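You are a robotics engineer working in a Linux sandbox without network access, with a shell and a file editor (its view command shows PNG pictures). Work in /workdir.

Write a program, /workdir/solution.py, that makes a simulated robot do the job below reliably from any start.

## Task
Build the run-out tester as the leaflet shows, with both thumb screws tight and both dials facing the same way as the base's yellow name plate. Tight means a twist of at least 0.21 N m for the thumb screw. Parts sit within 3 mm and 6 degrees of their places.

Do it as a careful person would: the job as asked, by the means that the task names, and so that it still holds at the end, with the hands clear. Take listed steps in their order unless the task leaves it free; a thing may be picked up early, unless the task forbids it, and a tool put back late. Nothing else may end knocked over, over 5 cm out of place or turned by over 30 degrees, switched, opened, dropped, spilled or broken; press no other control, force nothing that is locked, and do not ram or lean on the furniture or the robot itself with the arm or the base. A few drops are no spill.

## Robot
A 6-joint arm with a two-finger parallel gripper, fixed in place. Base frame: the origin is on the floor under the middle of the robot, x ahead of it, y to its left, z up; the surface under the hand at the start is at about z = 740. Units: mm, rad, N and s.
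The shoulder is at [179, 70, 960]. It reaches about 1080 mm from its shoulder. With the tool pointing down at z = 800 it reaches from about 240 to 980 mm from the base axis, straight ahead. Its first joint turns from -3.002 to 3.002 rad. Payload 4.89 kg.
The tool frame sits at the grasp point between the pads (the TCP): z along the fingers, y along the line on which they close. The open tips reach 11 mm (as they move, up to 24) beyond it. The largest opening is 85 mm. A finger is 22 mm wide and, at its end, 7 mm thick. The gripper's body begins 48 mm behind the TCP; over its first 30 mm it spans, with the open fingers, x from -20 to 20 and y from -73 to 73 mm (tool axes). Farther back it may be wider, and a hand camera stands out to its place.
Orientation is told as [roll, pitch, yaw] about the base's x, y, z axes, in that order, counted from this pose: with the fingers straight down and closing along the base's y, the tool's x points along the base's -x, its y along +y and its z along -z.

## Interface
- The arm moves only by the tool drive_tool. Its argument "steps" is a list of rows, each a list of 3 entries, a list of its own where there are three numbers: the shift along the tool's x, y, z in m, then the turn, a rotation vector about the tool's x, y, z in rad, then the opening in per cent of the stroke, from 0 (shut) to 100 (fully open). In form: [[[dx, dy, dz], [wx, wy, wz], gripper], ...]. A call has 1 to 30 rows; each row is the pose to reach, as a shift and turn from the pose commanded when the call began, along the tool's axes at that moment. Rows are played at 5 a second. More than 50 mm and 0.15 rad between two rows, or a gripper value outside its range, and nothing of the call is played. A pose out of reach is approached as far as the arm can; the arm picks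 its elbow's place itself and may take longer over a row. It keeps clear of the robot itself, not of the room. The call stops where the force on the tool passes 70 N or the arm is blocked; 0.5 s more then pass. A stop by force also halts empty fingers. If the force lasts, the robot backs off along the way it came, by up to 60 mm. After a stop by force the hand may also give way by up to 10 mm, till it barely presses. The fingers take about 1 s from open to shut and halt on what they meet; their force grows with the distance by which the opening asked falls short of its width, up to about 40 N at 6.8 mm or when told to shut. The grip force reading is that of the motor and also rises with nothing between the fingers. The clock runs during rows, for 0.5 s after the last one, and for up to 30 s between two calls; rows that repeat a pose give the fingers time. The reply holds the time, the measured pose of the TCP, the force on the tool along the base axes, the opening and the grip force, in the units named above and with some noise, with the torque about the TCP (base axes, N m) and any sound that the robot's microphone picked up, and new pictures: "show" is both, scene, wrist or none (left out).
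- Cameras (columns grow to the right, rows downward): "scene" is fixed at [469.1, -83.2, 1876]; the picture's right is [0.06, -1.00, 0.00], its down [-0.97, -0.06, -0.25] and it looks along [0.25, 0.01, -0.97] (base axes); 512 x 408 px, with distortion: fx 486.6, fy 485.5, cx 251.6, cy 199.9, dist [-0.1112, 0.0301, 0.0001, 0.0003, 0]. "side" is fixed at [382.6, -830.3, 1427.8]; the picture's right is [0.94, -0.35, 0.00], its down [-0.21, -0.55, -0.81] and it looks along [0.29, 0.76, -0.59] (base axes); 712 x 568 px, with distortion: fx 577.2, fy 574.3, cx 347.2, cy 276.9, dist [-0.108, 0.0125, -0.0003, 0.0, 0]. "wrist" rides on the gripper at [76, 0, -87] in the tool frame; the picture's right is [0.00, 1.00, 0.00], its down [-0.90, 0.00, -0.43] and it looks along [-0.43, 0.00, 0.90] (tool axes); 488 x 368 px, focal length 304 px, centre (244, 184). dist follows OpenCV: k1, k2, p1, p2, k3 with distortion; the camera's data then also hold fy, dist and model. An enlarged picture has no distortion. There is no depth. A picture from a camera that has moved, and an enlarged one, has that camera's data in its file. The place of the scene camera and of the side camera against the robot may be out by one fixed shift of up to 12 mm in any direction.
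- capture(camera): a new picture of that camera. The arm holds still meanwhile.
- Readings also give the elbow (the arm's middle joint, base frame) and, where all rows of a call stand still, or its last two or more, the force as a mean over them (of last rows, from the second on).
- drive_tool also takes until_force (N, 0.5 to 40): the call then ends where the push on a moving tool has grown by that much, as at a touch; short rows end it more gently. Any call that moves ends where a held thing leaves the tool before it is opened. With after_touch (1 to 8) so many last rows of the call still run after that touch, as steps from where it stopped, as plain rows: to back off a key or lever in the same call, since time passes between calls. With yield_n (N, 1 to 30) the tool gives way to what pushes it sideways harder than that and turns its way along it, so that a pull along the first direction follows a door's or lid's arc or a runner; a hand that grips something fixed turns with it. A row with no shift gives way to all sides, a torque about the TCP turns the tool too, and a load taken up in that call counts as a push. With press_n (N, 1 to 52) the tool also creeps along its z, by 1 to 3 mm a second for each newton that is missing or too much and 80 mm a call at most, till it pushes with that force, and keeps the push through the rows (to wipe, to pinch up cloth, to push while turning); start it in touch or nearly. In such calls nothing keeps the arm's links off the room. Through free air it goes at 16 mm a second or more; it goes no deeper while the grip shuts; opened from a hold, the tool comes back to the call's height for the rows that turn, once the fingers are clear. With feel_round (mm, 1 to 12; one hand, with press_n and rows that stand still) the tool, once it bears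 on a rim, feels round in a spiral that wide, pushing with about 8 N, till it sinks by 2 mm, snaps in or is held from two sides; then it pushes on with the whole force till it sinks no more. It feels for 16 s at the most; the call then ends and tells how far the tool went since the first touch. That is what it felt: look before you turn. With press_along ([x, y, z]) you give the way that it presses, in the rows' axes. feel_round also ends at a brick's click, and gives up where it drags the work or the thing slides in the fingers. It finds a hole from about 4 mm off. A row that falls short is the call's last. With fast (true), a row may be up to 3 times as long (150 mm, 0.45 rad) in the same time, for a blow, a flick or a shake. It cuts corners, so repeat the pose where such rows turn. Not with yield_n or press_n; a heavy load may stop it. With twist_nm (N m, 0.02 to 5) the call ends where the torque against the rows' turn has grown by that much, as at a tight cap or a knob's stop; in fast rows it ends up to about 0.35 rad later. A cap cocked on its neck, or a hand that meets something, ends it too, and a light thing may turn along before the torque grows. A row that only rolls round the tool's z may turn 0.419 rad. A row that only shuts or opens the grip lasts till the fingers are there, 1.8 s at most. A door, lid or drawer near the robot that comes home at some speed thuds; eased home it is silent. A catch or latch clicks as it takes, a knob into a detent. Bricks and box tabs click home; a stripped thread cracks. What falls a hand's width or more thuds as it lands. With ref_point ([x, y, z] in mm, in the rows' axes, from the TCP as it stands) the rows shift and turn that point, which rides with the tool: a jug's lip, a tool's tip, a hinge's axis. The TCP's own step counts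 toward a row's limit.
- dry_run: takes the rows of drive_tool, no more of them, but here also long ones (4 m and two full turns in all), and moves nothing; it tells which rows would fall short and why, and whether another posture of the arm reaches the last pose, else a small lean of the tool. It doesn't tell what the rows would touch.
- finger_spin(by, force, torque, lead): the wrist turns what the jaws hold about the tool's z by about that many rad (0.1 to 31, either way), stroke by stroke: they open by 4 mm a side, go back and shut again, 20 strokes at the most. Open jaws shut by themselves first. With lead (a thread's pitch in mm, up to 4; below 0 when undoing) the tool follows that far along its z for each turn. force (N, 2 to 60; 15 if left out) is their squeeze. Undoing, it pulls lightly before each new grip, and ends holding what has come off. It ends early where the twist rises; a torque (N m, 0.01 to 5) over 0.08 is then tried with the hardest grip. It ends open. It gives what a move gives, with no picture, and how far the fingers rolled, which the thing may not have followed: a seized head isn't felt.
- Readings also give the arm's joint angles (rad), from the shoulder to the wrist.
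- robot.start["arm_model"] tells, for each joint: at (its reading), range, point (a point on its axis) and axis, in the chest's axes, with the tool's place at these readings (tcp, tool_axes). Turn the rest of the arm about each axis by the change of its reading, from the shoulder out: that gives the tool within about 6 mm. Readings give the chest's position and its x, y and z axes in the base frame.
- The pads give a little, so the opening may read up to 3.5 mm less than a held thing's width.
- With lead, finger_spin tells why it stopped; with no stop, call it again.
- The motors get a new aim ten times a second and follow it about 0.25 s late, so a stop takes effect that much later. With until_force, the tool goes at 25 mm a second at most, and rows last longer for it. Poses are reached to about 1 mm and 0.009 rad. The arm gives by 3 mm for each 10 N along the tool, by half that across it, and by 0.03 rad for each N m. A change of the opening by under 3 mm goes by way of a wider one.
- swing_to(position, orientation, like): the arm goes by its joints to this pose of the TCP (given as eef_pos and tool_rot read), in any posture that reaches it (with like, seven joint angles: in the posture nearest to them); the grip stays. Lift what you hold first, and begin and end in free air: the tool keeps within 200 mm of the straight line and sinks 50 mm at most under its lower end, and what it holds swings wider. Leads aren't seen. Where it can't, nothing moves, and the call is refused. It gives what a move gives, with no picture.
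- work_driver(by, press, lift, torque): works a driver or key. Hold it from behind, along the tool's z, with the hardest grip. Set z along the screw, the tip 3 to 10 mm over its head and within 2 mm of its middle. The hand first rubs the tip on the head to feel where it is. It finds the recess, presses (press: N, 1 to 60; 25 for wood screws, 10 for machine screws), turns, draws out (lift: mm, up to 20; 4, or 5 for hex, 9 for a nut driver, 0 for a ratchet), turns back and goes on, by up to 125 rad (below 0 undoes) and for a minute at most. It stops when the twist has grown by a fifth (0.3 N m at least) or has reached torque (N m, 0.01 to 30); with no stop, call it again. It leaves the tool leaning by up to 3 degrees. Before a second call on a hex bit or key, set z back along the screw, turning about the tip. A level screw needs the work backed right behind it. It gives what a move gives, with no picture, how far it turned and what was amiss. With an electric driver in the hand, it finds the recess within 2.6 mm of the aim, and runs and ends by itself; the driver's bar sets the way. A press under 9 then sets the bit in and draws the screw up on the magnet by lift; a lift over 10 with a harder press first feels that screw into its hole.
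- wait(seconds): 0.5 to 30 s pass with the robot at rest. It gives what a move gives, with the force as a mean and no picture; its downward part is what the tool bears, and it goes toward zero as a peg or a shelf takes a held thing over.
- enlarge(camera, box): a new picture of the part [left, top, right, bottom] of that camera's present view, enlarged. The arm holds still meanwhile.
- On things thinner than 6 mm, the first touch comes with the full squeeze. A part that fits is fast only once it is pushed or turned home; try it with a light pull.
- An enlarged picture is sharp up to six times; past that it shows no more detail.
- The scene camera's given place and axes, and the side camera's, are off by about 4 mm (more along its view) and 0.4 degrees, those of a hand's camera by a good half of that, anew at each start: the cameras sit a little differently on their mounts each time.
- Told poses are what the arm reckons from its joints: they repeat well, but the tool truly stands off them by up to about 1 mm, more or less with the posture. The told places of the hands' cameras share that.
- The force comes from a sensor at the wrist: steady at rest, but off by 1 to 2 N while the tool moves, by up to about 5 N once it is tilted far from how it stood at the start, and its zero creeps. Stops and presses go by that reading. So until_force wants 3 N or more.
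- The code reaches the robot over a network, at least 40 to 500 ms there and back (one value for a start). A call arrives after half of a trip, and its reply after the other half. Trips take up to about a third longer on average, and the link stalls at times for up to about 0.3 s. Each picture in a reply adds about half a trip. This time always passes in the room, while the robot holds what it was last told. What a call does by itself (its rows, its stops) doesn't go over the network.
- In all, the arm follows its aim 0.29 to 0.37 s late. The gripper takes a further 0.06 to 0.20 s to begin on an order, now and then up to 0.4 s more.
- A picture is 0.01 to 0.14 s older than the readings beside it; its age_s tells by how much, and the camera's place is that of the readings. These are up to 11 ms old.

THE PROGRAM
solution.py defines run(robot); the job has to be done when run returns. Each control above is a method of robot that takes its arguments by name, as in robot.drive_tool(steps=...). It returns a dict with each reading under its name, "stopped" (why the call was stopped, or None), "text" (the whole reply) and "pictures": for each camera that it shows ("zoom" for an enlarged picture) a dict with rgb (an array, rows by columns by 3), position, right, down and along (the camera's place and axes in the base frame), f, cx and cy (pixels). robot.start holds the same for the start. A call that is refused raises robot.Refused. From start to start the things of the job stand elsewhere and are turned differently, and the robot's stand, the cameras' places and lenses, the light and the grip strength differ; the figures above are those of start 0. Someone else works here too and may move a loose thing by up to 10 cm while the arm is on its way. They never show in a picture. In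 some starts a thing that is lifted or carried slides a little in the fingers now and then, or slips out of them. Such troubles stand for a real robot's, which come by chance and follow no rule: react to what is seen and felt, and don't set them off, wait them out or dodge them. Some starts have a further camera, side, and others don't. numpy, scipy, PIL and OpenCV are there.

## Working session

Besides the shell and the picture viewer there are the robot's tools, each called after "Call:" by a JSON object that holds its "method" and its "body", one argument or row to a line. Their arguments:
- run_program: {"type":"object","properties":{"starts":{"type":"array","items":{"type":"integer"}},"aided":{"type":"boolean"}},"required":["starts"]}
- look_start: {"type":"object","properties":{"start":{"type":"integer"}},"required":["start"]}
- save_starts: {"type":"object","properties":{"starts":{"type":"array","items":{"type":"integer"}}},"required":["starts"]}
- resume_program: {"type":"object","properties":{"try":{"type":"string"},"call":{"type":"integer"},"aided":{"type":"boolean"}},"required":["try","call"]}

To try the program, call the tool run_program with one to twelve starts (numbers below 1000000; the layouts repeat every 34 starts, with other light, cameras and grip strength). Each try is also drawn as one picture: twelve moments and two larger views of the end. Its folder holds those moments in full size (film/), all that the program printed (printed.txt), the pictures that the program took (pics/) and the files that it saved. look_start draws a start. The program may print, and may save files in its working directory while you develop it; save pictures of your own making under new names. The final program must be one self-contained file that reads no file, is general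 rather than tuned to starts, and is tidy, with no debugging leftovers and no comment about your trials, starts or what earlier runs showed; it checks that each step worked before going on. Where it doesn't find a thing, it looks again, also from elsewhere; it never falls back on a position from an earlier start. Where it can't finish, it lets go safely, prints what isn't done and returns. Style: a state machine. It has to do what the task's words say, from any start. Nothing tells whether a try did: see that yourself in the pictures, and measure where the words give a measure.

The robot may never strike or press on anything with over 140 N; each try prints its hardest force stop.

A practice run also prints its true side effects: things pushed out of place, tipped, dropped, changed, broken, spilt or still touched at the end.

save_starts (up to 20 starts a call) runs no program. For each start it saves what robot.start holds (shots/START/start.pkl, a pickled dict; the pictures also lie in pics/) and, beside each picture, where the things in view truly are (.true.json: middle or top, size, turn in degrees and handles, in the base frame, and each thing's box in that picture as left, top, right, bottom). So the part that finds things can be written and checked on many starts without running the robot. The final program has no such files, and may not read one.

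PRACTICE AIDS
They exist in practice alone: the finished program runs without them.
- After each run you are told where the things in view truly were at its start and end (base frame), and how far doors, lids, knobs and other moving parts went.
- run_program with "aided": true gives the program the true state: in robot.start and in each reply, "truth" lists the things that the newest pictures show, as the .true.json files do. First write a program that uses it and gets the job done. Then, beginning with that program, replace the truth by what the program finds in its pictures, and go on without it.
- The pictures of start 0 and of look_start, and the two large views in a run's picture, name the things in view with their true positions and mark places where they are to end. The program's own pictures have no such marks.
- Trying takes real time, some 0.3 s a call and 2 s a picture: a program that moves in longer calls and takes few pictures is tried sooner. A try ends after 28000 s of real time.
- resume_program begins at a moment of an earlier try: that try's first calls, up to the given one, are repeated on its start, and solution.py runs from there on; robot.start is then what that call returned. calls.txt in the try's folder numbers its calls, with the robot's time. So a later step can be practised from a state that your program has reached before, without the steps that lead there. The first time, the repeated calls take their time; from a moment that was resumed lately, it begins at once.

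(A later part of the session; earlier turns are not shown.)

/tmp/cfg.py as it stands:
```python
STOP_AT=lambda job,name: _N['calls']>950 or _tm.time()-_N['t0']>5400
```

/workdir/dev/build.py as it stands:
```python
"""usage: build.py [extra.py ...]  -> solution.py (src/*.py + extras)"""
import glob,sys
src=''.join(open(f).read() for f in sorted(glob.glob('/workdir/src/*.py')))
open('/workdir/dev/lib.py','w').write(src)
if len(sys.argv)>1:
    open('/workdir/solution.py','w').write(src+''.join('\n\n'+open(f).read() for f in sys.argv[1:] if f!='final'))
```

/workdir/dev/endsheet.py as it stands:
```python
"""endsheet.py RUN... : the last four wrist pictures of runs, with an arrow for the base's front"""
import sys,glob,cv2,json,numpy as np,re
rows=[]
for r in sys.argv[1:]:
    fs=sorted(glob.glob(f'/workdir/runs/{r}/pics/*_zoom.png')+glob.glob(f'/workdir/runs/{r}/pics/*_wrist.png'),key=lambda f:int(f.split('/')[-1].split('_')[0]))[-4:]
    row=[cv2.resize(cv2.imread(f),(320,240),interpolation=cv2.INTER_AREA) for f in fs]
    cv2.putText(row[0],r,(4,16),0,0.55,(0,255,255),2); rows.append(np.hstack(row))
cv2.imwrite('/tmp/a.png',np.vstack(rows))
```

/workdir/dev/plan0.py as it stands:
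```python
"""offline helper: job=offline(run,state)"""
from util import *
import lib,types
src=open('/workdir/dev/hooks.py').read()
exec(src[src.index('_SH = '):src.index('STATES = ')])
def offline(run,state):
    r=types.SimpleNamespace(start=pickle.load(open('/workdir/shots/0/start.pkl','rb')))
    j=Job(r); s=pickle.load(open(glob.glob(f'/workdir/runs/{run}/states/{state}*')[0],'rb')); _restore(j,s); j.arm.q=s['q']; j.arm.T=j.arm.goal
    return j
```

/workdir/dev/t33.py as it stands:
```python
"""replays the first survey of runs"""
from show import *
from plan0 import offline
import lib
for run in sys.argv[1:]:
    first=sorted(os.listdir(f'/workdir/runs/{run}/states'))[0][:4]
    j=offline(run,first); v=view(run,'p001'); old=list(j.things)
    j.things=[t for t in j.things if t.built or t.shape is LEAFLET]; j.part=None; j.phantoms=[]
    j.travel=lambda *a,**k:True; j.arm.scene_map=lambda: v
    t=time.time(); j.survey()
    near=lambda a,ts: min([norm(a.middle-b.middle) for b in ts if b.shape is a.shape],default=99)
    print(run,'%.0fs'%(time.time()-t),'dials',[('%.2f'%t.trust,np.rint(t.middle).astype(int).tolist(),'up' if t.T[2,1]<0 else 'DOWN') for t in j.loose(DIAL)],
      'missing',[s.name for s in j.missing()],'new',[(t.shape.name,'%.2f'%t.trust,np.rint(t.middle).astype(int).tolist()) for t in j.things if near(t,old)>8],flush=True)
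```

View /tmp/a.png

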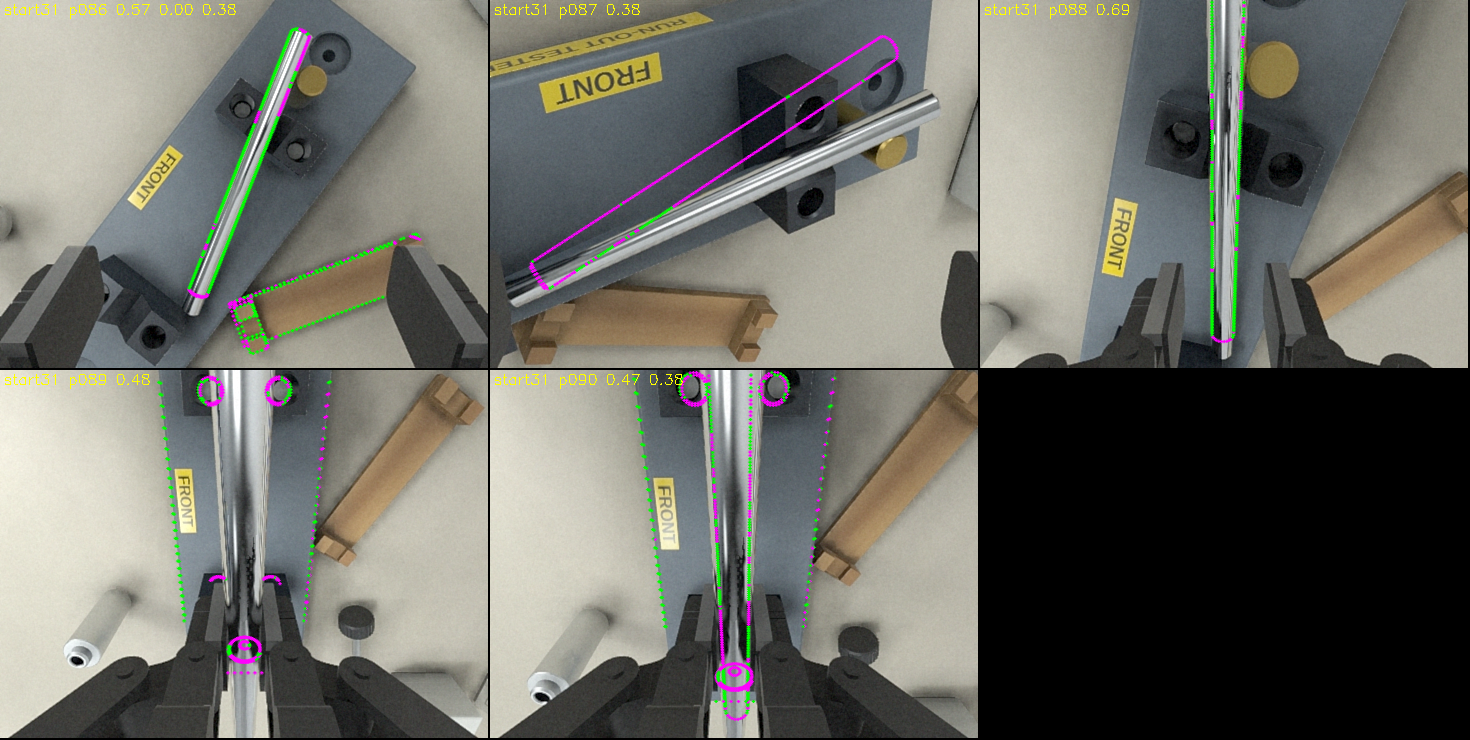

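```bash
cd /workdir; awk '/^== look 7:test bar test bar  call 314/{f=1} /^== choose/{if(f) exit} f' runs/022_start31/log.txt | grep -v " nb " | cut -c1-200
```

```text
== look 7:test bar test bar  call 314 real 1423
   #315 drive 18  t855 [651.0, -120.8, 917.0] F [-0.2, 0.1, 0.2] w 85.20  
   photo p086 #316 f 406
   find test bar 0.74 [625.71 -86.51 773.  ] z [-0.31  0.95  0.  ] next [('0.67', '-0.0')]
   fit look test bar score 0.66 n 296 moved [-2.29  0.   -0.  ] rot [0.   0.   1.67] at [629.36 -98.04 773.  ]
   fit look test bar score 0.65 n 368 moved [ 0.03 -0.07  0.  ] rot [ 0.  0. -0.] at [625.73 -86.58 773.  ]
   #317 drive 13  t862 [581.7, -154.4, 895.3] F [-0.5, 0.6, 0.2] w 85.20  
   photo p087 #318 f 618
   likeliest 0.38 [625.44 -86.25 773.  ] z [-0.32  0.95  0.  ]
== plan 7:test bar test bar  call 318 real 1458
   move cost 4.27 w 12 open 28 take 1.96 tilt 0 G [  1.    0.    0.  -20.5   0.  106. ]  
== pick 7:test bar test bar  call 318 real 1475
   #319 drive 18  t887 [631.5, -102.7, 848.7] F [-0.4, 0.1, 0.4] w 27.60  
   photo p088 #320 f 373
   fit pick test bar score 0.69 n 243 moved [ 0.83  0.35 -0.01] rot [ 0.    0.   -0.43] at [626.27 -85.9  772.99]
   #321 drive 1  t889 [631.9, -102.9, 828.6] F [-0.5, -0.2, 0.3] w 27.60  
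   #322 drive 10 {'until_force': 6} t892 [632.0, -102.7, 793.0] F [0.3, 0.6, 0.2] w 27.60  
   #323 drive 1  t894 [631.7, -102.8, 793.0] F [-0.9, -0.3, 0.2] w 11.70  
   #324 drive 10  t897 [631.6, -102.6, 849.0] F [0.4, 0.0, -2.2] w 11.70  
== carry 7:test bar test bar  call 324 real 1509
   #325 drive 7  t903 [625.3, -148.4, 883.1] F [0.3, -0.2, -1.5] w 11.70  
   photo p089 #326 f 304
   fit carry tester base score 0.48 n 166 moved [-0.16 -0.01  0.  ] rot [ 0.   -0.   -0.01] at [ 624.91 -130.16  753.5 ]
   fit carry tester base score 0.48 n 165 moved [-0.21  0.73  0.  ] rot [ 0.    0.   -0.05] at [ 624.86 -129.42  753.5 ]
== aim 7:test bar test bar  call 326 real 1524
   #327 drive 6 {'until_force': 8} t906 [625.6, -148.4, 853.8] F [0.4, 0.6, -1.3] w 11.70  
   photo p090 #328 f 304
   fit measure_in_hand test bar score 0.47 n 304 moved [-0.03 -0.1  -1.26] rot [-0.01  4.13 -0.85] at [17.71 -0.1  18.74]
   fit aim tester base score 0.38 n 165 moved [0.13 0.17 0.  ] rot [0.   0.   0.02] at [ 625.04 -129.99  753.5 ]
== insert 7:test bar test bar  call 328 real 1539
   #329 drive 5 {'until_force': 8} t914 [625.8, -155.3, 839.9] F [0.6, -0.4, -1.2] w 11.70  
   #330 drive 16 {'until_force': 8} t918 [626.6, -154.9, 811.2] F [0.8, 0.1, -1.7] w 11.70  
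   #331 drive 7 {'press_n': 15} t920 [626.3, -154.7, 799.1] F [-4.4, 1.8, 12.6] w 11.70  
   #332 drive 3  t922 [626.3, -154.7, 799.1] F [-0.4, 0.4, 2.7] w 11.70  
   #333 drive 1  t924 [626.3, -154.7, 799.1] F [0.6, -0.5, 0.4] w 21.90  
   #334 drive 10  t927 [626.1, -154.9, 852.3] F [0.5, -0.6, -0.7] w 21.90  
== slide_bar 7:test bar test bar  call 334 real 1577
   #335 drive 8  t930 [630.8, -251.5, 849.0] F [0.5, 0.2, 0.3] w 0.00  
   #336 drive 8 {'until_force': 6} t932 [629.9, -251.7, 818.8] F [0.5, -0.2, 0.0] w 0.00  
   #337 drive 12 {'until_force': 6} t936 [629.0, -230.4, 818.9] F [0.5, -0.9, -0.5] w 0.00  
   #338 drive 2  t937 [629.2, -234.0, 818.7] F [0.0, -0.3, -0.5] w 0.00  
   #339 drive 10  t940 [629.6, -234.1, 873.3] F [-0.3, -0.6, -0.1] w 0.00  
== check 7:test bar test bar  call 339 real 1604
   #340 drive 10  t943 [614.9, -159.4, 943.4] F [-0.4, 0.2, 0.4] w 85.20  
   photo p091 #341 f 450
   #342 drive 12  t948 [642.1, -62.9, 929.3] F [1.2, -0.2, -0.7] w 85.20  
   photo p092 #343 f 495
   fit check test bar score 0.50 n 675 moved [-0.72 -0.2  -3.12] rot [-0.05 -0.   -0.4 ] at [ 624.32 -130.19  796.38]
```

```bash
cd /workdir/dev; (python3 t33.py 023_start45 023_start48 023_start51 023_start53 022_start31 > /tmp/o1.txt 2>&1 &) ; python3 t33.py 023_start54 023_start55 023_start58 020_start26 022_start28 > /tmp/o2.txt 2>&1; sleep 12; sed -E "s/dials.*missing/missing/" /tmp/o1.txt /tmp/o2.txt | cut -c1-300; cd ..; python3 dev/build.py dev/hooks.py /tmp/cfg.py
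```

```text
023_start45 47s missing [] new []
023_start48 51s missing [] new []
023_start51 50s missing [] new []
023_start53 38s missing [] new []
023_start54 48s missing [] new []
023_start55 36s missing [] new []
023_start58 49s missing ['dial', 'bush'] new []
020_start26 35s missing [] new [('end stop', '0.30', [807, 206, 797])]
022_start28 52s missing ['bush'] new []
```

Call:
{"method": "run_program", "body": {
  "starts": [61,66,36,40,43,50,52],
  "aided": false
}}

```text
start 61: the program ran to its end; ended at 1712 s after 554 calls; force stops 0; side effects: none; picture: runs/024_start61/film.png
truly, at the start (base frame, mm): tester base middle [752.0, -87.0, 753.0], turned -94.0 degrees; steel dowel middle [976.0, 268.0, 756.0], turned 144.0 degrees; steel dowel middle [839.0, 333.0, 756.0], turned -160.0 degrees; steel dowel middle [932.0, 316.0, 756.0], turned -71.0 degrees; steel dowel middle [652.0, 38.0, 756.0], turned -87.0 degrees; brass end stop middle [869.0, 323.0, 748.0], turned -5.0 degrees; vee block middle [714.0, 270.0, 757.0], turned -64.0 degrees; vee block middle [680.0, 112.0, 757.0], turned 72.0 degrees; test bar middle [912.0, -58.0, 758.0], turned 71.0 degrees; bridge pillar middle [653.0, -222.0, 776.0], turned -87.0 degrees; bridge pillar middle [549.0, -316.0, 776.0], turned 107.0 degrees; tester bridge middle [925.0, -114.0, 746.0], turned -90.0 degrees; clamp collar middle [899.0, -578.0, 746.0], turned 116.0 degrees; clamp collar middle [526.0, -203.0, 746.0], turned -166.0 degrees; brass stem bush middle [669.0, -573.0, 750.0], turned 91.0 degrees; brass stem bush middle [673.0, -379.0, 750.0], turned 105.0 degrees
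truly, at the end (base frame, mm): tester base middle [751.0, -87.0, 753.0], turned -94.0 degrees; steel dowel middle [736.0, -20.0, 769.0], turned 131.0 degrees; steel dowel middle [727.0, -152.0, 769.0], turned 163.0 degrees; steel dowel middle [767.0, -155.0, 769.0], turned -87.0 degrees; steel dowel middle [776.0, -23.0, 769.0], turned -88.0 degrees; brass end stop middle [758.0, 9.0, 782.0], turned 153.0 degrees; vee block middle [756.0, -21.0, 784.0], turned -94.0 degrees; vee block middle [747.0, -154.0, 784.0], turned 86.0 degrees; test bar middle [751.0, -88.0, 799.0], turned -94.0 degrees; bridge pillar middle [760.0, 45.0, 797.0], turned -106.0 degrees; bridge pillar middle [743.0, -219.0, 797.0], turned 134.0 degrees; tester bridge middle [751.0, -88.0, 833.0], turned -94.0 degrees; clamp collar middle [743.0, -220.0, 841.0], turned 22.0 degrees; clamp collar middle [761.0, 44.0, 841.0], turned 134.0 degrees; brass stem bush middle [750.0, -126.0, 838.0], turned 87.0 degrees; brass stem bush middle [754.0, -50.0, 838.0], turned -7.0 degrees
The run-out tester is built.

start 66: the program ran to its end; ended at 1542 s after 504 calls; force stops 0; side effects: none; picture: runs/024_start66/film.png
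truly, at the start (base frame, mm): tester base middle [653.0, 32.0, 753.0], turned -89.0 degrees; steel dowel middle [618.0, 398.0, 756.0], turned 61.0 degrees; steel dowel middle [808.0, 413.0, 756.0], turned -110.0 degrees; steel dowel middle [674.0, 364.0, 756.0], turned -76.0 degrees; steel dowel middle [867.0, 344.0, 756.0], turned 127.0 degrees; brass end stop middle [885.0, 311.0, 769.0], turned -51.0 degrees; vee block middle [596.0, 339.0, 757.0], turned -46.0 degrees; vee block middle [454.0, 116.0, 757.0], turned -146.0 degrees; test bar middle [802.0, 56.0, 758.0], turned 89.0 degrees; bridge pillar middle [768.0, -524.0, 776.0], turned -43.0 degrees; bridge pillar middle [514.0, 55.0, 776.0], turned -82.0 degrees; tester bridge middle [806.0, 28.0, 746.0], turned -87.0 degrees; clamp collar middle [661.0, -401.0, 746.0], turned -15.0 degrees; clamp collar middle [505.0, -65.0, 746.0], turned 143.0 degrees; brass stem bush middle [713.0, -309.0, 750.0], turned -138.0 degrees; brass stem bush middle [508.0, -4.0, 750.0], turned 147.0 degrees
truly, at the end (base frame, mm): tester base middle [653.0, 32.0, 753.0], turned -89.0 degrees; steel dowel middle [633.0, 98.0, 769.0], turned 37.0 degrees; steel dowel middle [634.0, -35.0, 769.0], turned -148.0 degrees; steel dowel middle [673.0, 98.0, 769.0], turned -95.0 degrees; steel dowel middle [674.0, -34.0, 769.0], turned 147.0 degrees; brass end stop middle [652.0, 129.0, 782.0], turned -104.0 degrees; vee block middle [655.0, -35.0, 784.0], turned -89.0 degrees; vee block middle [653.0, 98.0, 784.0], turned -89.0 degrees; test bar middle [654.0, 32.0, 799.0], turned 91.0 degrees; bridge pillar middle [655.0, -100.0, 797.0], turned -12.0 degrees; bridge pillar middle [652.0, 163.0, 797.0], turned -22.0 degrees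; tester bridge middle [653.0, 32.0, 833.0], turned -90.0 degrees; clamp collar middle [654.0, -101.0, 841.0], turned -63.0 degrees; clamp collar middle [652.0, 164.0, 841.0], turned -97.0 degrees; brass stem bush middle [654.0, -7.0, 838.0], turned -166.0 degrees; brass stem bush middle [654.0, 69.0, 838.0], turned -24.0 degrees
The run-out tester is built.

start 36: the program ran to its end; ended at 1992 s after 559 calls; force stops 0; side effects: none; picture: runs/024_start36/film.png
truly, at the start (base frame, mm): tester base middle [600.0, -55.0, 753.0], turned -142.0 degrees; steel dowel middle [736.0, 281.0, 756.0], turned 126.0 degrees; steel dowel middle [848.0, 133.0, 756.0], turned -105.0 degrees; steel dowel middle [733.0, 187.0, 756.0], turned -168.0 degrees; steel dowel middle [931.0, 253.0, 756.0], turned 112.0 degrees; brass end stop middle [841.0, 64.0, 755.0], turned 121.0 degrees; vee block middle [944.0, 296.0, 757.0], turned 87.0 degrees; vee block middle [703.0, 394.0, 757.0], turned 1.0 degrees; test bar middle [914.0, -87.0, 746.0], turned 86.0 degrees; bridge pillar middle [507.0, -241.0, 776.0], turned 147.0 degrees; bridge pillar middle [631.0, -397.0, 776.0], turned -103.0 degrees; tester bridge middle [868.0, -35.0, 746.0], turned -90.0 degrees; clamp collar middle [775.0, -539.0, 746.0], turned -77.0 degrees; clamp collar middle [741.0, -418.0, 746.0], turned -32.0 degrees; brass stem bush middle [757.0, -469.0, 750.0], turned 59.0 degrees; brass stem bush middle [746.0, -235.0, 750.0], turned -116.0 degrees
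truly, at the end (base frame, mm): tester base middle [600.0, -55.0, 753.0], turned -142.0 degrees; steel dowel middle [535.0, -79.0, 769.0], turned 103.0 degrees; steel dowel middle [560.0, -111.0, 769.0], turned -137.0 degrees; steel dowel middle [640.0, 1.0, 769.0], turned 179.0 degrees; steel dowel middle [664.0, -30.0, 769.0], turned 12.0 degrees; brass end stop middle [677.0, 4.0, 782.0], turned 13.0 degrees; vee block middle [548.0, -95.0, 784.0], turned 38.0 degrees; vee block middle [652.0, -15.0, 784.0], turned -142.0 degrees; test bar middle [600.0, -55.0, 799.0], turned -142.0 degrees; bridge pillar middle [705.0, 25.0, 797.0], turned -169.0 degrees; bridge pillar middle [495.0, -135.0, 797.0], turned -91.0 degrees; tester bridge middle [601.0, -55.0, 833.0], turned 37.0 degrees; clamp collar middle [495.0, -135.0, 841.0], turned 28.0 degrees; clamp collar middle [705.0, 26.0, 841.0], turned 47.0 degrees; brass stem bush middle [571.0, -78.0, 838.0], turned 97.0 degrees; brass stem bush middle [631.0, -32.0, 838.0], turned -88.0 degrees
test bar: it has to be pushed clear
test bar: it has to be pushed clear
test bar: it has to be pushed clear
test bar: it has to be pushed clear
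test bar: it has to be pushed clear
test bar: it has to be pushed clear
test bar: the bridge is in the way
test bar: it has to be pushed clear
thumb screw: it has to be pushed clear
The run-out tester is built.

start 40: the program ran to its end; ended at 1824 s after 540 calls; force stops 0; side effects: none; picture: runs/024_start40/film.png
truly, at the start (base frame, mm): tester base middle [486.0, -84.0, 753.0], turned 138.0 degrees; steel dowel middle [667.0, 294.0, 756.0], turned 93.0 degrees; steel dowel middle [636.0, 227.0, 756.0], turned 42.0 degrees; steel dowel middle [740.0, 47.0, 746.0], turned 175.0 degrees; steel dowel middle [765.0, -19.0, 756.0], turned -89.0 degrees; brass end stop middle [833.0, 297.0, 769.0], turned 29.0 degrees; vee block middle [502.0, 112.0, 757.0], turned 157.0 degrees; vee block middle [966.0, 128.0, 757.0], turned 114.0 degrees; test bar middle [821.0, -105.0, 758.0], turned -78.0 degrees; bridge pillar middle [687.0, -215.0, 776.0], turned 34.0 degrees; bridge pillar middle [864.0, -617.0, 776.0], turned 28.0 degrees; tester bridge middle [811.0, -139.0, 746.0], turned -89.0 degrees; clamp collar middle [619.0, -536.0, 746.0], turned -44.0 degrees; clamp collar middle [727.0, -336.0, 746.0], turned -98.0 degrees; brass stem bush middle [672.0, -644.0, 750.0], turned 31.0 degrees; brass stem bush middle [554.0, -288.0, 750.0], turned 92.0 degrees
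truly, at the end (base frame, mm): tester base middle [486.0, -84.0, 753.0], turned 138.0 degrees; steel dowel middle [424.0, -55.0, 769.0], turned 50.0 degrees; steel dowel middle [549.0, -114.0, 769.0], turned -1.0 degrees; steel dowel middle [522.0, -144.0, 769.0], turned -100.0 degrees; steel dowel middle [450.0, -25.0, 769.0], turned -112.0 degrees; brass end stop middle [559.0, -150.0, 782.0], turned -23.0 degrees; vee block middle [535.0, -129.0, 784.0], turned 138.0 degrees; vee block middle [437.0, -40.0, 784.0], turned 138.0 degrees; test bar middle [485.0, -84.0, 799.0], turned -42.0 degrees; bridge pillar middle [584.0, -172.0, 797.0], turned 36.0 degrees; bridge pillar middle [388.0, 4.0, 797.0], turned -3.0 degrees; tester bridge middle [486.0, -85.0, 833.0], turned -42.0 degrees; clamp collar middle [584.0, -173.0, 841.0], turned -8.0 degrees; clamp collar middle [388.0, 4.0, 841.0], turned -103.0 degrees; brass stem bush middle [458.0, -59.0, 838.0], turned 39.0 degrees; brass stem bush middle [515.0, -110.0, 838.0], turned 92.0 degrees
The run-out tester is built.

start 43: the program ran to its end; ended at 1907 s after 577 calls; force stops 0; side effects: none; picture: runs/024_start43/film.png
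truly, at the start (base frame, mm): tester base middle [463.0, -21.0, 753.0], turned -157.0 degrees; steel dowel middle [797.0, 289.0, 756.0], turned 39.0 degrees; steel dowel middle [756.0, 363.0, 756.0], turned -169.0 degrees; steel dowel middle [574.0, 371.0, 756.0], turned -168.0 degrees; steel dowel middle [756.0, -29.0, 768.0], turned -50.0 degrees; brass end stop middle [741.0, 19.0, 769.0], turned -61.0 degrees; vee block middle [489.0, 270.0, 757.0], turned 122.0 degrees; vee block middle [828.0, 229.0, 757.0], turned 134.0 degrees; test bar middle [699.0, -35.0, 760.0], turned -90.0 degrees; bridge pillar middle [589.0, -357.0, 776.0], turned -138.0 degrees; bridge pillar middle [484.0, -454.0, 776.0], turned 86.0 degrees; tester bridge middle [767.0, -23.0, 746.0], turned -91.0 degrees; clamp collar middle [826.0, -338.0, 746.0], turned -33.0 degrees; clamp collar middle [527.0, -268.0, 746.0], turned 126.0 degrees; brass stem bush middle [804.0, -281.0, 750.0], turned 29.0 degrees; brass stem bush middle [920.0, -293.0, 750.0], turned 58.0 degrees
truly, at the end (base frame, mm): tester base middle [463.0, -21.0, 753.0], turned -157.0 degrees; steel dowel middle [517.0, 23.0, 769.0], turned 8.0 degrees; steel dowel middle [395.0, -28.0, 769.0], turned 144.0 degrees; steel dowel middle [532.0, -14.0, 769.0], turned 155.0 degrees; steel dowel middle [410.0, -65.0, 769.0], turned -76.0 degrees; brass end stop middle [553.0, 17.0, 782.0], turned -27.0 degrees; vee block middle [524.0, 5.0, 784.0], turned 23.0 degrees; vee block middle [403.0, -47.0, 784.0], turned -157.0 degrees; test bar middle [463.0, -21.0, 799.0], turned 23.0 degrees; bridge pillar middle [585.0, 30.0, 797.0], turned -95.0 degrees; bridge pillar middle [342.0, -72.0, 797.0], turned 102.0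 degrees; tester bridge middle [464.0, -21.0, 833.0], turned 23.0 degrees; clamp collar middle [342.0, -72.0, 841.0], turned 20.0 degrees; clamp collar middle [585.0, 30.0, 841.0], turned -167.0 degrees; brass stem bush middle [499.0, -6.0, 838.0], turned 16.0 degrees; brass stem bush middle [429.0, -36.0, 838.0], turned -178.0 degrees
vee block: it has moved
vee block: it slipped out
bush: it slipped out
The run-out tester is built.

start 50: the program ran to its end; ended at 1677 s after 511 calls; force stops 0; side effects: none; picture: runs/024_start50/film.png
truly, at the start (base frame, mm): tester base middle [645.0, -84.0, 753.0], turned 2.0 degrees; steel dowel middle [926.0, 339.0, 756.0], turned -113.0 degrees; steel dowel middle [981.0, 203.0, 756.0], turned -114.0 degrees; steel dowel middle [810.0, 94.0, 756.0], turned 165.0 degrees; steel dowel middle [656.0, 148.0, 756.0], turned -39.0 degrees; brass end stop middle [925.0, 12.0, 781.0], turned 141.0 degrees; vee block middle [679.0, 238.0, 757.0], turned 78.0 degrees; vee block middle [711.0, 166.0, 757.0], turned 162.0 degrees; test bar middle [878.0, -92.0, 746.0], turned 85.0 degrees; bridge pillar middle [1069.0, -349.0, 776.0], turned -90.0 degrees; bridge pillar middle [692.0, -477.0, 776.0], turned -129.0 degrees; tester bridge middle [925.0, -75.0, 746.0], turned -89.0 degrees; clamp collar middle [752.0, -529.0, 746.0], turned -178.0 degrees; clamp collar middle [879.0, -579.0, 746.0], turned -145.0 degrees; brass stem bush middle [995.0, -462.0, 750.0], turned 95.0 degrees; brass stem bush middle [801.0, -466.0, 750.0], turned -63.0 degrees
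truly, at the end (base frame, mm): tester base middle [645.0, -84.0, 753.0], turned 2.0 degrees; steel dowel middle [712.0, -103.0, 769.0], turned -130.0 degrees; steel dowel middle [711.0, -63.0, 769.0], turned -96.0 degrees; steel dowel middle [580.0, -106.0, 769.0], turned 87.0 degrees; steel dowel middle [579.0, -66.0, 769.0], turned -59.0 degrees; brass end stop middle [548.0, -87.0, 782.0], turned 152.0 degrees; vee block middle [712.0, -83.0, 784.0], turned 2.0 degrees; vee block middle [579.0, -86.0, 784.0], turned 2.0 degrees; test bar middle [646.0, -84.0, 799.0], turned 2.0 degrees; bridge pillar middle [513.0, -88.0, 797.0], turned 49.0 degrees; bridge pillar middle [777.0, -81.0, 797.0], turned -96.0 degrees; tester bridge middle [645.0, -85.0, 833.0], turned 2.0 degrees; clamp collar middle [513.0, -88.0, 841.0], turned -127.0 degrees; clamp collar middle [778.0, -81.0, 841.0], turned -156.0 degrees; brass stem bush middle [684.0, -83.0, 838.0], turned -94.0 degrees; brass stem bush middle [607.0, -86.0, 838.0], turned -40.0 degrees
The run-out tester is built.

start 52: the program ran to its end; ended at 1909 s after 549 calls; force stops 0; side effects: none; picture: runs/024_start52/film.png
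truly, at the start (base frame, mm): tester base middle [597.0, 6.0, 753.0], turned 146.0 degrees; steel dowel middle [750.0, 346.0, 756.0], turned 129.0 degrees; steel dowel middle [658.0, 241.0, 756.0], turned 178.0 degrees; steel dowel middle [784.0, 296.0, 756.0], turned -131.0 degrees; steel dowel middle [851.0, 72.0, 756.0], turned 128.0 degrees; brass end stop middle [937.0, 37.0, 748.0], turned 10.0 degrees; vee block middle [978.0, 349.0, 757.0], turned 22.0 degrees; vee block middle [565.0, 183.0, 757.0], turned 64.0 degrees; test bar middle [792.0, -26.0, 746.0], turned 97.0 degrees; bridge pillar middle [745.0, -206.0, 776.0], turned 63.0 degrees; bridge pillar middle [979.0, -335.0, 776.0], turned -32.0 degrees; tester bridge middle [911.0, -80.0, 746.0], turned -87.0 degrees; clamp collar middle [793.0, -446.0, 746.0], turned -17.0 degrees; clamp collar middle [719.0, -570.0, 746.0], turned 29.0 degrees; brass stem bush middle [611.0, -363.0, 750.0], turned 48.0 degrees; brass stem bush middle [513.0, -418.0, 750.0], turned -54.0 degrees
truly, at the end (base frame, mm): tester base middle [597.0, 6.0, 753.0], turned 146.0 degrees; steel dowel middle [531.0, 26.0, 769.0], turned 95.0 degrees; steel dowel middle [641.0, -47.0, 769.0], turned 151.0 degrees; steel dowel middle [554.0, 59.0, 769.0], turned -135.0 degrees; steel dowel middle [663.0, -14.0, 769.0], turned 122.0 degrees; brass end stop middle [678.0, -48.0, 782.0], turned -94.0 degrees; vee block middle [543.0, 42.0, 784.0], turned -34.0 degrees; vee block middle [652.0, -31.0, 784.0], turned 146.0 degrees; test bar middle [597.0, 6.0, 799.0], turned 146.0 degrees; bridge pillar middle [707.0, -67.0, 797.0], turned 79.0 degrees; bridge pillar middle [487.0, 79.0, 797.0], turned -22.0 degrees; tester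 bridge middle [597.0, 6.0, 833.0], turned -34.0 degrees; clamp collar middle [707.0, -67.0, 841.0], turned -16.0 degrees; clamp collar middle [488.0, 80.0, 841.0], turned 39.0 degrees; brass stem bush middle [629.0, -15.0, 838.0], turned 78.0 degrees; brass stem bush middle [567.0, 27.0, 838.0], turned -8.0 degrees
dial: the dial is in the way
dial: it is not where it was
The run-out tester is built.
```

```bash
cd /workdir
cd dev; python3 endsheet.py 024_start61 024_start66 024_start36 024_start40 024_start43 024_start50 024_start52 && echo ok; cd ..; for s in 61 66 36 40 43 50 52; do echo $s $(grep -c "rose to the torque" runs/024_start$s/log.txt) $(python3 dev/brief.py 024_start$s | grep -E "orange pin|dial|screw" | grep -oE "chk[0-9.]+ z[0-9.]+" | tr '\n' ' '); done; python3 dev/brief.py 024_start36 | grep -E "bar|screw" | sed 's/INS z.* chk/INS.. chk/' | cut -c1-200;  python3 dev/brief.py 024_start52 | grep -E "dial" | sed 's/INS z.* chk/INS.. chk/' | cut -c1-200; python3 dev/brief.py 024_start43 | grep -E "vee|bush" | sed 's/INS z.* chk/INS.. chk/' | cut -c1-200
```

```text
ok
61 2 chk0.57 z816.9 chk0.59 z817.2 chk0.82 z833.8 chk0.67 z857.4 chk0.56 z856.2 chk0.68 z856.9
66 2 chk0.63 z817.1 chk0.57 z817.4 chk0.81 z834.4 chk0.74 z856.8 chk0.75 z857.2 chk0.72 z857.2
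36 2 chk0.53 z817.2 chk0.60 z816.4 chk0.81 z834.6 chk0.71 z856.9 chk0.71 z857.2 chk0.71 z857.2
40 2 chk0.59 z816.9 chk0.61 z817.4 chk0.75 z834.4 chk0.66 z857.3 chk0.68 z856.4 chk0.73 z856.5
43 2 chk0.58 z817.4 chk0.55 z816.7 chk0.82 z834.9 chk0.71 z856.4 chk0.72 z857.0 chk0.71 z856.4
50 2 chk0.55 z816.8 chk0.57 z817.0 chk0.74 z833.9 chk0.71 z856.8 chk0.72 z857.0 chk0.69 z857.1
52 2 chk0.62 z817.0 chk0.65 z817.2 chk0.82 z834.4 chk0.74 z857.2 chk0.83 z857.1 chk0.82 z856.9
look 7:test bar test bar #166 r825 l0.50 f0.69 l0.68 two0.73
nudge 7:test bar test bar #170 r875 !!it has to be pushed clear
look 7:test bar test bar #173 r937 l0.63 f0.70 l0.70 two0.70
nudge 7:test bar test bar #177 r973 !!it has to be pushed clear
look 7:test bar test bar #180 r1017 l0.62 f0.69 l0.63 two0.68
nudge 7:test bar test bar #184 r1047 !!it has to be pushed clear
look 7:test bar test bar #187 r1101 l0.55 f0.68 l0.69 two0.73
nudge 7:test bar test bar #191 r1127 !!it has to be pushed clear
look 7:test bar test bar #196 r1182 l0.31 f0.76 l0.68 two0.67
nudge 7:test bar test bar #200 r1217 !!it has to be pushed clear
look 7:test bar test bar #205 r1265 l0.37 f0.73 l0.71
nudge 7:test bar test bar #207 r1304 !!it has to be pushed clear
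look 7:test bar test bar #212 r1335 l0.36 f0.73 l0.68
nudge 7:test bar test bar #214 r1360 !!the bridge is in the way
look 7:test bar bridge aside #214 r1364 l0.68 f0.76 l0.68 cost5.12 t8 ASIDE p0.60(-0.3,-0.0) hand0.57(-0.0,0.0,0.5;-0.5) PUT
look 7:test bar test bar #229 r1410 l0.55 f0.65 l0.57
nudge 7:test bar test bar #231 r1428 !!it has to be pushed clear
look 7:test bar test bar #236 r1482 l0.64 f0.61 l0.80 two0.63 cost2.67 t0 p0.55(0.6,1.0) c0.49 c0.50 hand0.73(-0.5,0.1,0.8;-1.2) a0.51(0.1,-0.1) INS.. chk0.48 z800.3
look 13:thumb screw thumb screw #361 r1835 l0.61 f0.72 l0.61 cost3.04 t31 p0.38(1.2,0.9) c0.00 c0.00 hand0.59(-0.0,1.0,0.7;-0.0) a0.70(-1.1,-1.2) INS.. chk0.53 z817.2 TIG t0.55 {['fingers rolled: 18.3
look 14:thumb screw thumb screw #390 r2448 l0.57 f0.69 l0.57
nudge 14:thumb screw thumb screw #393 r2460 !!it has to be pushed clear
look 14:thumb screw thumb screw #399 r2519 l0.10 f0.73 l0.64 cost3.70 t13 ASIDE p0.65(-0.4,0.3) hand0.55(-0.2,0.2,1.1;1.2) PUT
look 14:thumb screw thumb screw #415 r2570 l0.42 f0.56 l0.42 two0.41 cost1.61 t46 p0.42(0.7,0.4) c0.09 c0.14 hand0.69(-0.2,-1.6,1.1;-0.5) a0.57(0.1,-0.4) INS.. chk0.60 z816.4 TIG t0.57 {['fingers roll
look 18:dial dial #435 r3151 l0.52 f0.51 l0.52 two0.50 !!the dial is in the way cost3.75 t0
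look 18:dial dial aside #439 r3181 l0.48 f0.60 l0.72 two0.69 cost1.25 t0 ASIDE p0.77(-0.1,0.2) hand0.75(-0.0,0.1,0.5;-0.1) PUT
look 18:dial dial #457 r3261 l0.00 !!it is not where it was
survey 18:dial  #459 r3266 SEA
look 18:dial dial #491 r3633 l0.63 f0.67 l0.63 two0.69 cost3.61 t52 p0.75(-0.1,0.1) c0.00 c0.00 hand0.72(0.1,0.2,0.5;-0.1) a0.69(-0.3,-0.9) INS.. chk0.74 z857.2
look 19:dial dial #518 r3773 l0.67 l0.67 two0.65 cost0.70 t7 p0.57(-0.6,-0.2) c0.63 c0.63 hand0.74(-0.0,-1.2,0.5;-0.1) a0.63(0.9,1.1) INS.. chk0.83 z857.1
inspec 19:dial dial #544 r3895 chk0.82 z856.9
finish 18:dial dial #548 r3906
look 4:vee block vee block #116 r712 l0.65 f0.64 l0.65 cost0.03 t0 p0.01(0.1,0.4) !!it has moved
look 4:vee block vee block #120 r723 l0.01 f0.54 l0.53 cost0.04 t0 p0.67(-0.1,-0.1) !!it slipped out PEE chk0.08 z784.4
survey 4:vee block  #132 r754 SEA
look 4:vee block vee block #149 r849 l0.58 f0.59 l0.58 cost0.04 t0 p0.67(-0.3,-0.2) c0.63 c0.63 hand0.65(-0.5,0.1,0.4;-0.4) a0.66(-0.1,0.0) INS.. chk0.66 z783.2
look 5:vee block vee block #168 r927 l0.60 f0.57 l0.60 cost0.59 t0 p0.69(-0.4,0.9) c0.56 c0.56 hand0.68(-0.7,0.2,0.5;-0.5) a0.53(0.0,-0.0) INS.. chk0.71 z783.5
look 16:bush bush #416 r2724 l0.66 f0.82 l0.67 cost3.77 t0 p0.70(-0.3,0.3) {stopped in row 8: the held thing left the tool; the commanded pose is now the measured one} !!it slipped out PEE chk0.18 z83
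survey 16:bush  #429 r2765 SEA
look 16:bush bush #446 r2813 l0.60 f0.77 l0.60 cost3.76 t0 p0.69(-0.2,0.1) c0.52 c0.52 hand0.68(0.1,0.2,-0.2;0.1) a0.63(0.7,0.4) INS.. chk0.68 z837.5
look 17:bush bush #465 r2905 l0.60 f0.78 l0.60 cost6.37 t22 p0.75(-0.6,0.0) c0.69 c0.71 hand0.65(0.1,0.2,-0.0;-0.7) a0.62(-0.6,-0.7) INS.. chk0.83 z837.6
```

View /tmp/a.png

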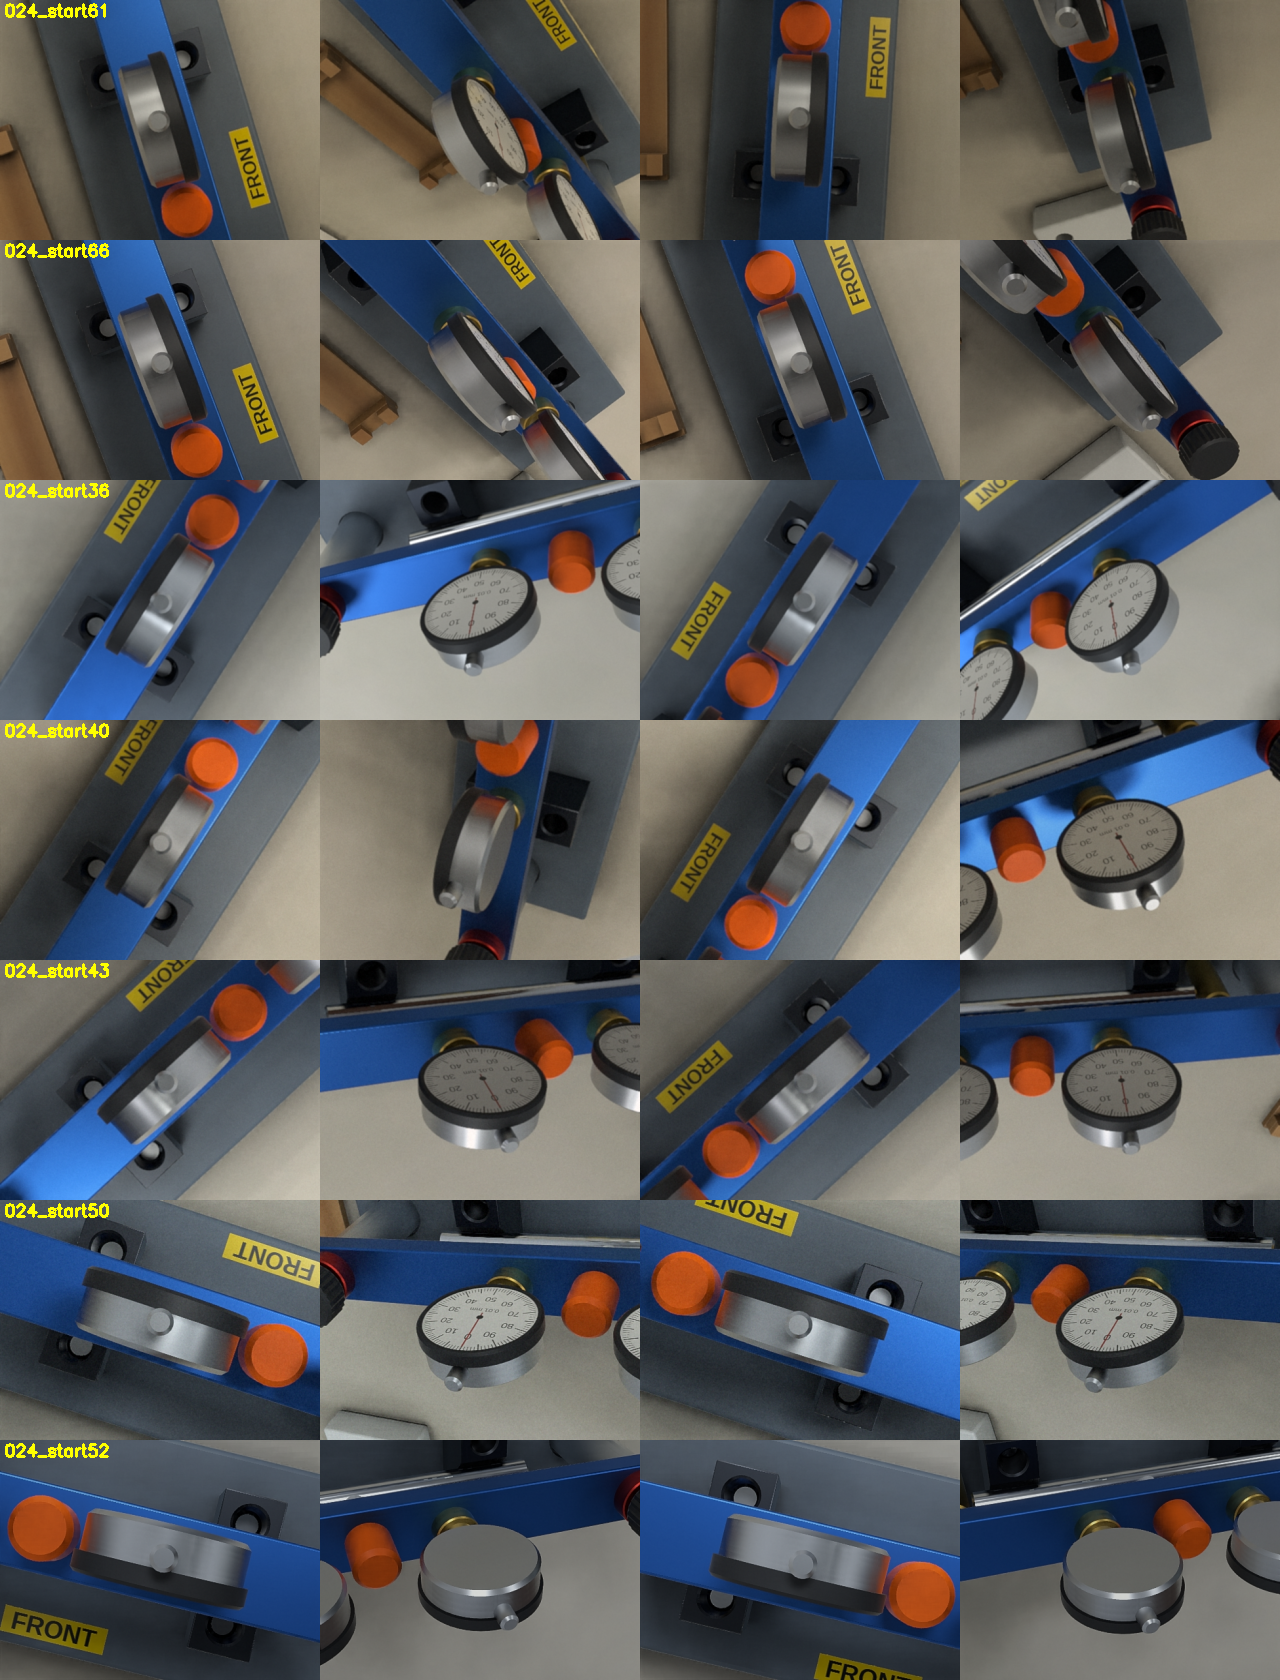

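```bash
cd /workdir; awk '/^== look 7:test bar test bar  call 166/{f=1} /^== pick 7:test bar test bar/{if(f) exit} f' runs/024_start36/log.txt | grep -E "^   #|^== nudge|likeliest|photo|leaflet" | sed 's/; the commanded pose is now the measured one//' | cut -c1-170 | head -90; cd dev; python3 show.py 024_start36 $(awk '/^== look 7:test bar test bar  call 166/{f=1} f&&/photo/{print substr($2,2)+0 "w"}' ../runs/024_start36/log.txt | head -6) && echo ok
```

```text
   #167 drive 20  t434 [880.7, -102.1, 887.9] F [-0.2, -1.0, 0.0] w 85.10  
   photo p045 #168 f 549
   fit nb leaflet score 0.52 n 99 moved [-1.51 -1.76  0.  ] rot [-0.    0.    0.05] at [1007.52  -44.57  864.61]
   #169 drive 16  t440 [841.2, -58.5, 867.9] F [-0.1, -0.4, -0.3] w 85.10  
   photo p046 #170 f 437
   likeliest 0.73 [914.61 -87.12 746.  ] z [0.06 1.   0.  ]
== nudge 7:test bar test bar  call 170 real 875
   #171 drive 20  t475 [912.5, -107.2, 803.7] F [-0.5, -0.6, -0.1] w 0.00  
   #172 drive 11 {'until_force': 5} t478 [911.6, -107.4, 777.7] F [-0.3, -0.1, -0.6] w 0.00 stopped in row 11: TOUCH 
   #173 drive 8  t480 [911.8, -107.4, 807.5] F [-0.3, -0.7, -1.5] w 0.00  
   #174 drive 8  t483 [881.6, -92.4, 888.1] F [-0.1, -0.5, -0.2] w 85.10  
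   photo p047 #175 f 518
   fit nb leaflet score 0.55 n 112 moved [ 0.09 -0.38  0.  ] rot [-0.    0.    0.06] at [1007.61  -44.95  864.61]
   #176 drive 18  t489 [841.3, -58.5, 867.9] F [-0.1, -0.2, 0.1] w 85.10  
   photo p048 #177 f 437
   likeliest 0.70 [914.69 -87.42 746.  ] z [0.06 1.   0.  ]
== nudge 7:test bar test bar  call 177 real 973
   #178 drive 20  t524 [911.5, -127.5, 804.1] F [-0.9, -0.2, -0.9] w 0.00  
   #179 drive 12 {'until_force': 5} t527 [911.1, -127.5, 776.5] F [-0.3, -0.1, -0.9] w 0.00 stopped in row 12: TOUCH 
   #180 drive 8  t529 [911.0, -127.3, 806.7] F [-0.4, -0.4, -1.8] w 0.00  
   #181 drive 8  t532 [882.4, -92.6, 887.7] F [-0.4, -0.4, -1.1] w 85.10  
   photo p049 #182 f 518
   fit nb leaflet score 0.55 n 110 moved [0.56 0.23 0.  ] rot [-0.    0.    0.13] at [1008.17  -44.72  864.61]
   #183 drive 18  t539 [841.3, -58.8, 868.3] F [-1.1, -0.8, -0.2] w 85.10  
   photo p050 #184 f 438
   likeliest 0.68 [914.66 -87.2  746.  ] z [ 0.06  1.   -0.  ]
== nudge 7:test bar test bar  call 184 real 1047
   #185 drive 20  t574 [913.4, -87.8, 804.3] F [-0.1, 0.0, -0.7] w 0.00  
   #186 drive 12 {'until_force': 5} t577 [912.8, -87.7, 776.7] F [-1.1, -0.4, -0.2] w 0.00 stopped in row 12: TOUCH 
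   #187 drive 8  t580 [913.2, -87.8, 806.8] F [-0.4, -0.5, -1.3] w 0.00  
   #188 drive 8  t582 [881.7, -92.4, 887.2] F [-0.4, -0.2, -0.7] w 85.10  
   photo p051 #189 f 517
   fit nb leaflet score 0.57 n 108 moved [0.73 0.19 0.  ] rot [-0.    0.    0.26] at [1008.9   -44.53  864.61]
   #190 drive 18  t588 [840.9, -58.8, 868.2] F [-0.2, -0.4, -0.4] w 85.10  
   photo p052 #191 f 439
   likeliest 0.73 [914.65 -87.27 746.  ] z [ 0.06  1.   -0.  ]
== nudge 7:test bar test bar  call 191 real 1127
   #192 drive 20  t623 [914.6, -67.1, 803.5] F [0.2, -0.2, -0.7] w 0.00  
   #193 drive 11 {'until_force': 5} t626 [913.8, -67.3, 775.6] F [-0.6, -0.3, -0.8] w 0.00 stopped in row 11: TOUCH 
   #194 drive 11 {'until_force': 12} t629 [896.2, -66.8, 775.9] F [-0.9, 1.2, 1.6] w 0.00  
   #195 drive 3  t631 [899.6, -67.0, 776.5] F [-1.0, -0.7, 3.4] w 0.00  
   #196 drive 8  t633 [900.0, -67.0, 804.1] F [-0.2, 0.1, -0.8] w 0.00  
   #197 drive 8  t636 [867.0, -93.0, 887.8] F [-0.3, 0.1, -0.4] w 85.10  
   photo p053 #198 f 518
   fit nb leaflet score 0.72 n 91 moved [0.17 0.01 0.  ] rot [ 0.   -0.    0.07] at [1009.07  -44.52  864.61]
   #199 drive 18  t642 [839.3, -59.0, 867.8] F [0.4, -0.5, -0.1] w 85.10  
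   photo p054 #200 f 437
   likeliest 0.67 [913.13 -87.55 746.  ] z [0.06 1.   0.  ]
== nudge 7:test bar test bar  call 200 real 1217
   #201 drive 21  t677 [914.1, -167.7, 806.2] F [-0.1, -0.1, 0.2] w 0.00  
   #202 drive 12 {'until_force': 5} t680 [914.0, -167.7, 777.5] F [-1.0, 0.3, -0.2] w 0.00 stopped in row 12: TOUCH 
   #203 drive 10 {'until_force': 12} t683 [898.1, -167.1, 778.3] F [-0.4, 1.3, 4.6] w 0.00  
   #204 drive 3  t684 [901.8, -167.7, 778.3] F [0.0, 0.8, 4.1] w 0.00  
   #205 drive 8  t687 [901.9, -167.8, 805.6] F [-0.6, -0.1, -1.3] w 0.00  
   #206 drive 7  t689 [867.5, -92.5, 887.5] F [0.1, -0.6, -0.3] w 85.10  
   photo p055 #207 f 517
   fit nb leaflet score 0.72 n 90 moved [1.89 0.28 0.  ] rot [-0.   -0.    0.24] at [1010.96  -44.24  864.61]
== nudge 7:test bar test bar  call 207 real 1304
   #208 drive 7  t722 [912.2, -79.2, 803.7] F [-0.3, -0.3, -0.5] w 0.00  
   #209 drive 12 {'until_force': 5} t725 [912.6, -79.1, 773.2] F [-0.5, 0.2, -0.4] w 0.00  
   #210 drive 5 {'until_force': 12} t726 [905.6, -81.1, 774.3] F [0.5, 0.5, 0.4] w 0.00  
   #211 drive 2  t728 [908.8, -79.8, 773.1] F [-0.7, 0.0, -0.5] w 0.00  
   #212 drive 8  t730 [909.1, -80.2, 803.6] F [-0.3, -0.8, -0.9] w 0.00  
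   #213 drive 7  t732 [866.9, -94.6, 888.2] F [-0.9, -0.2, -0.8] w 85.10  
   photo p056 #214 f 518
   fit nb leaflet score 0.72 n 90 moved [-0.24  0.22  0.  ] rot [-0.   -0.    0.05] at [1010.72  -44.02  864.61]
== nudge 7:test bar test bar  call 214 real 1360
   #215 drive 6  t757 [835.9, -40.8, 917.8] F [-0.4, 0.1, -0.4] w 85.10  
   photo p057 #216 f 378
   fit nb leaflet score 0.62 n 151 moved [ 0.58 -1.44 -0.  ] rot [ 0.   -0.   -0.08] at [1011.3   -45.45  864.61]
   #217 drive 18  t768 [868.5, -32.6, 822.8] F [0.9, 0.1, 0.2] w 35.50  
   photo p058 #218 f 304
   #219 drive 1  t769 [868.7, -32.8, 803.1] F [0.3, 0.0, 0.8] w 35.50  
   #220 drive 10 {'until_force': 6} t772 [868.5, -32.8, 768.3] F [0.0, 0.7, 0.8] w 35.50  
   #221 drive 1  t773 [868.3, -32.8, 768.3] F [-0.9, 0.2, 0.3] w 30.00  
   #222 drive 10  t776 [868.5, -32.9, 823.0] F [0.5, 0.7, -3.0] w 30.00  
   #223 drive 21  t781 [538.4, 281.0, 814.3] F [0.0, -0.2, -2.1] w 30.00  
   #224 drive 6 {'until_force': 8} t784 [538.0, 280.2, 784.9] F [0.5, -0.1, -2.3] w 30.00  
   photo p059 #225 f 304
   #226 drive 4 {'until_force': 6} t786 [537.3, 280.4, 773.7] F [0.3, 0.2, -2.1] w 30.00  
   #227 drive 11 {'until_force': 3} t788 [537.4, 280.2, 768.5] F [-0.1, 0.0, -1.5] w 30.00 stopped in row 10: TOUCH 
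   #228 drive 1  t789 [537.4, 280.2, 768.6] F [-0.2, 0.2, 0.5] w 40.00  
   #229 drive 10  t792 [537.4, 280.1, 823.4] F [-0.3, 0.0, -0.4] w 40.00  
   #230 drive 24  t798 [892.6, -119.1, 888.4] F [0.2, -0.7, 0.4] w 85.10  
   photo p060 #231 f 396
   fit nb leaflet score 0.54 n 114 moved [-0.34  1.36  0.  ] rot [-0.    0.    0.04] at [1010.95  -44.1   864.62]
== nudge 7:test bar test bar  call 231 real 1428
   #232 drive 22  t833 [920.2, -94.3, 804.4] F [0.7, 0.1, 0.3] w 0.00  
   #233 drive 12 {'until_force': 5} t837 [919.9, -94.5, 774.9] F [-0.9, 0.0, 3.0] w 0.00  
   #234 drive 9 {'until_force': 12} t839 [905.9, -93.4, 776.3] F [0.9, 0.5, 3.9] w 0.00  
ok
```

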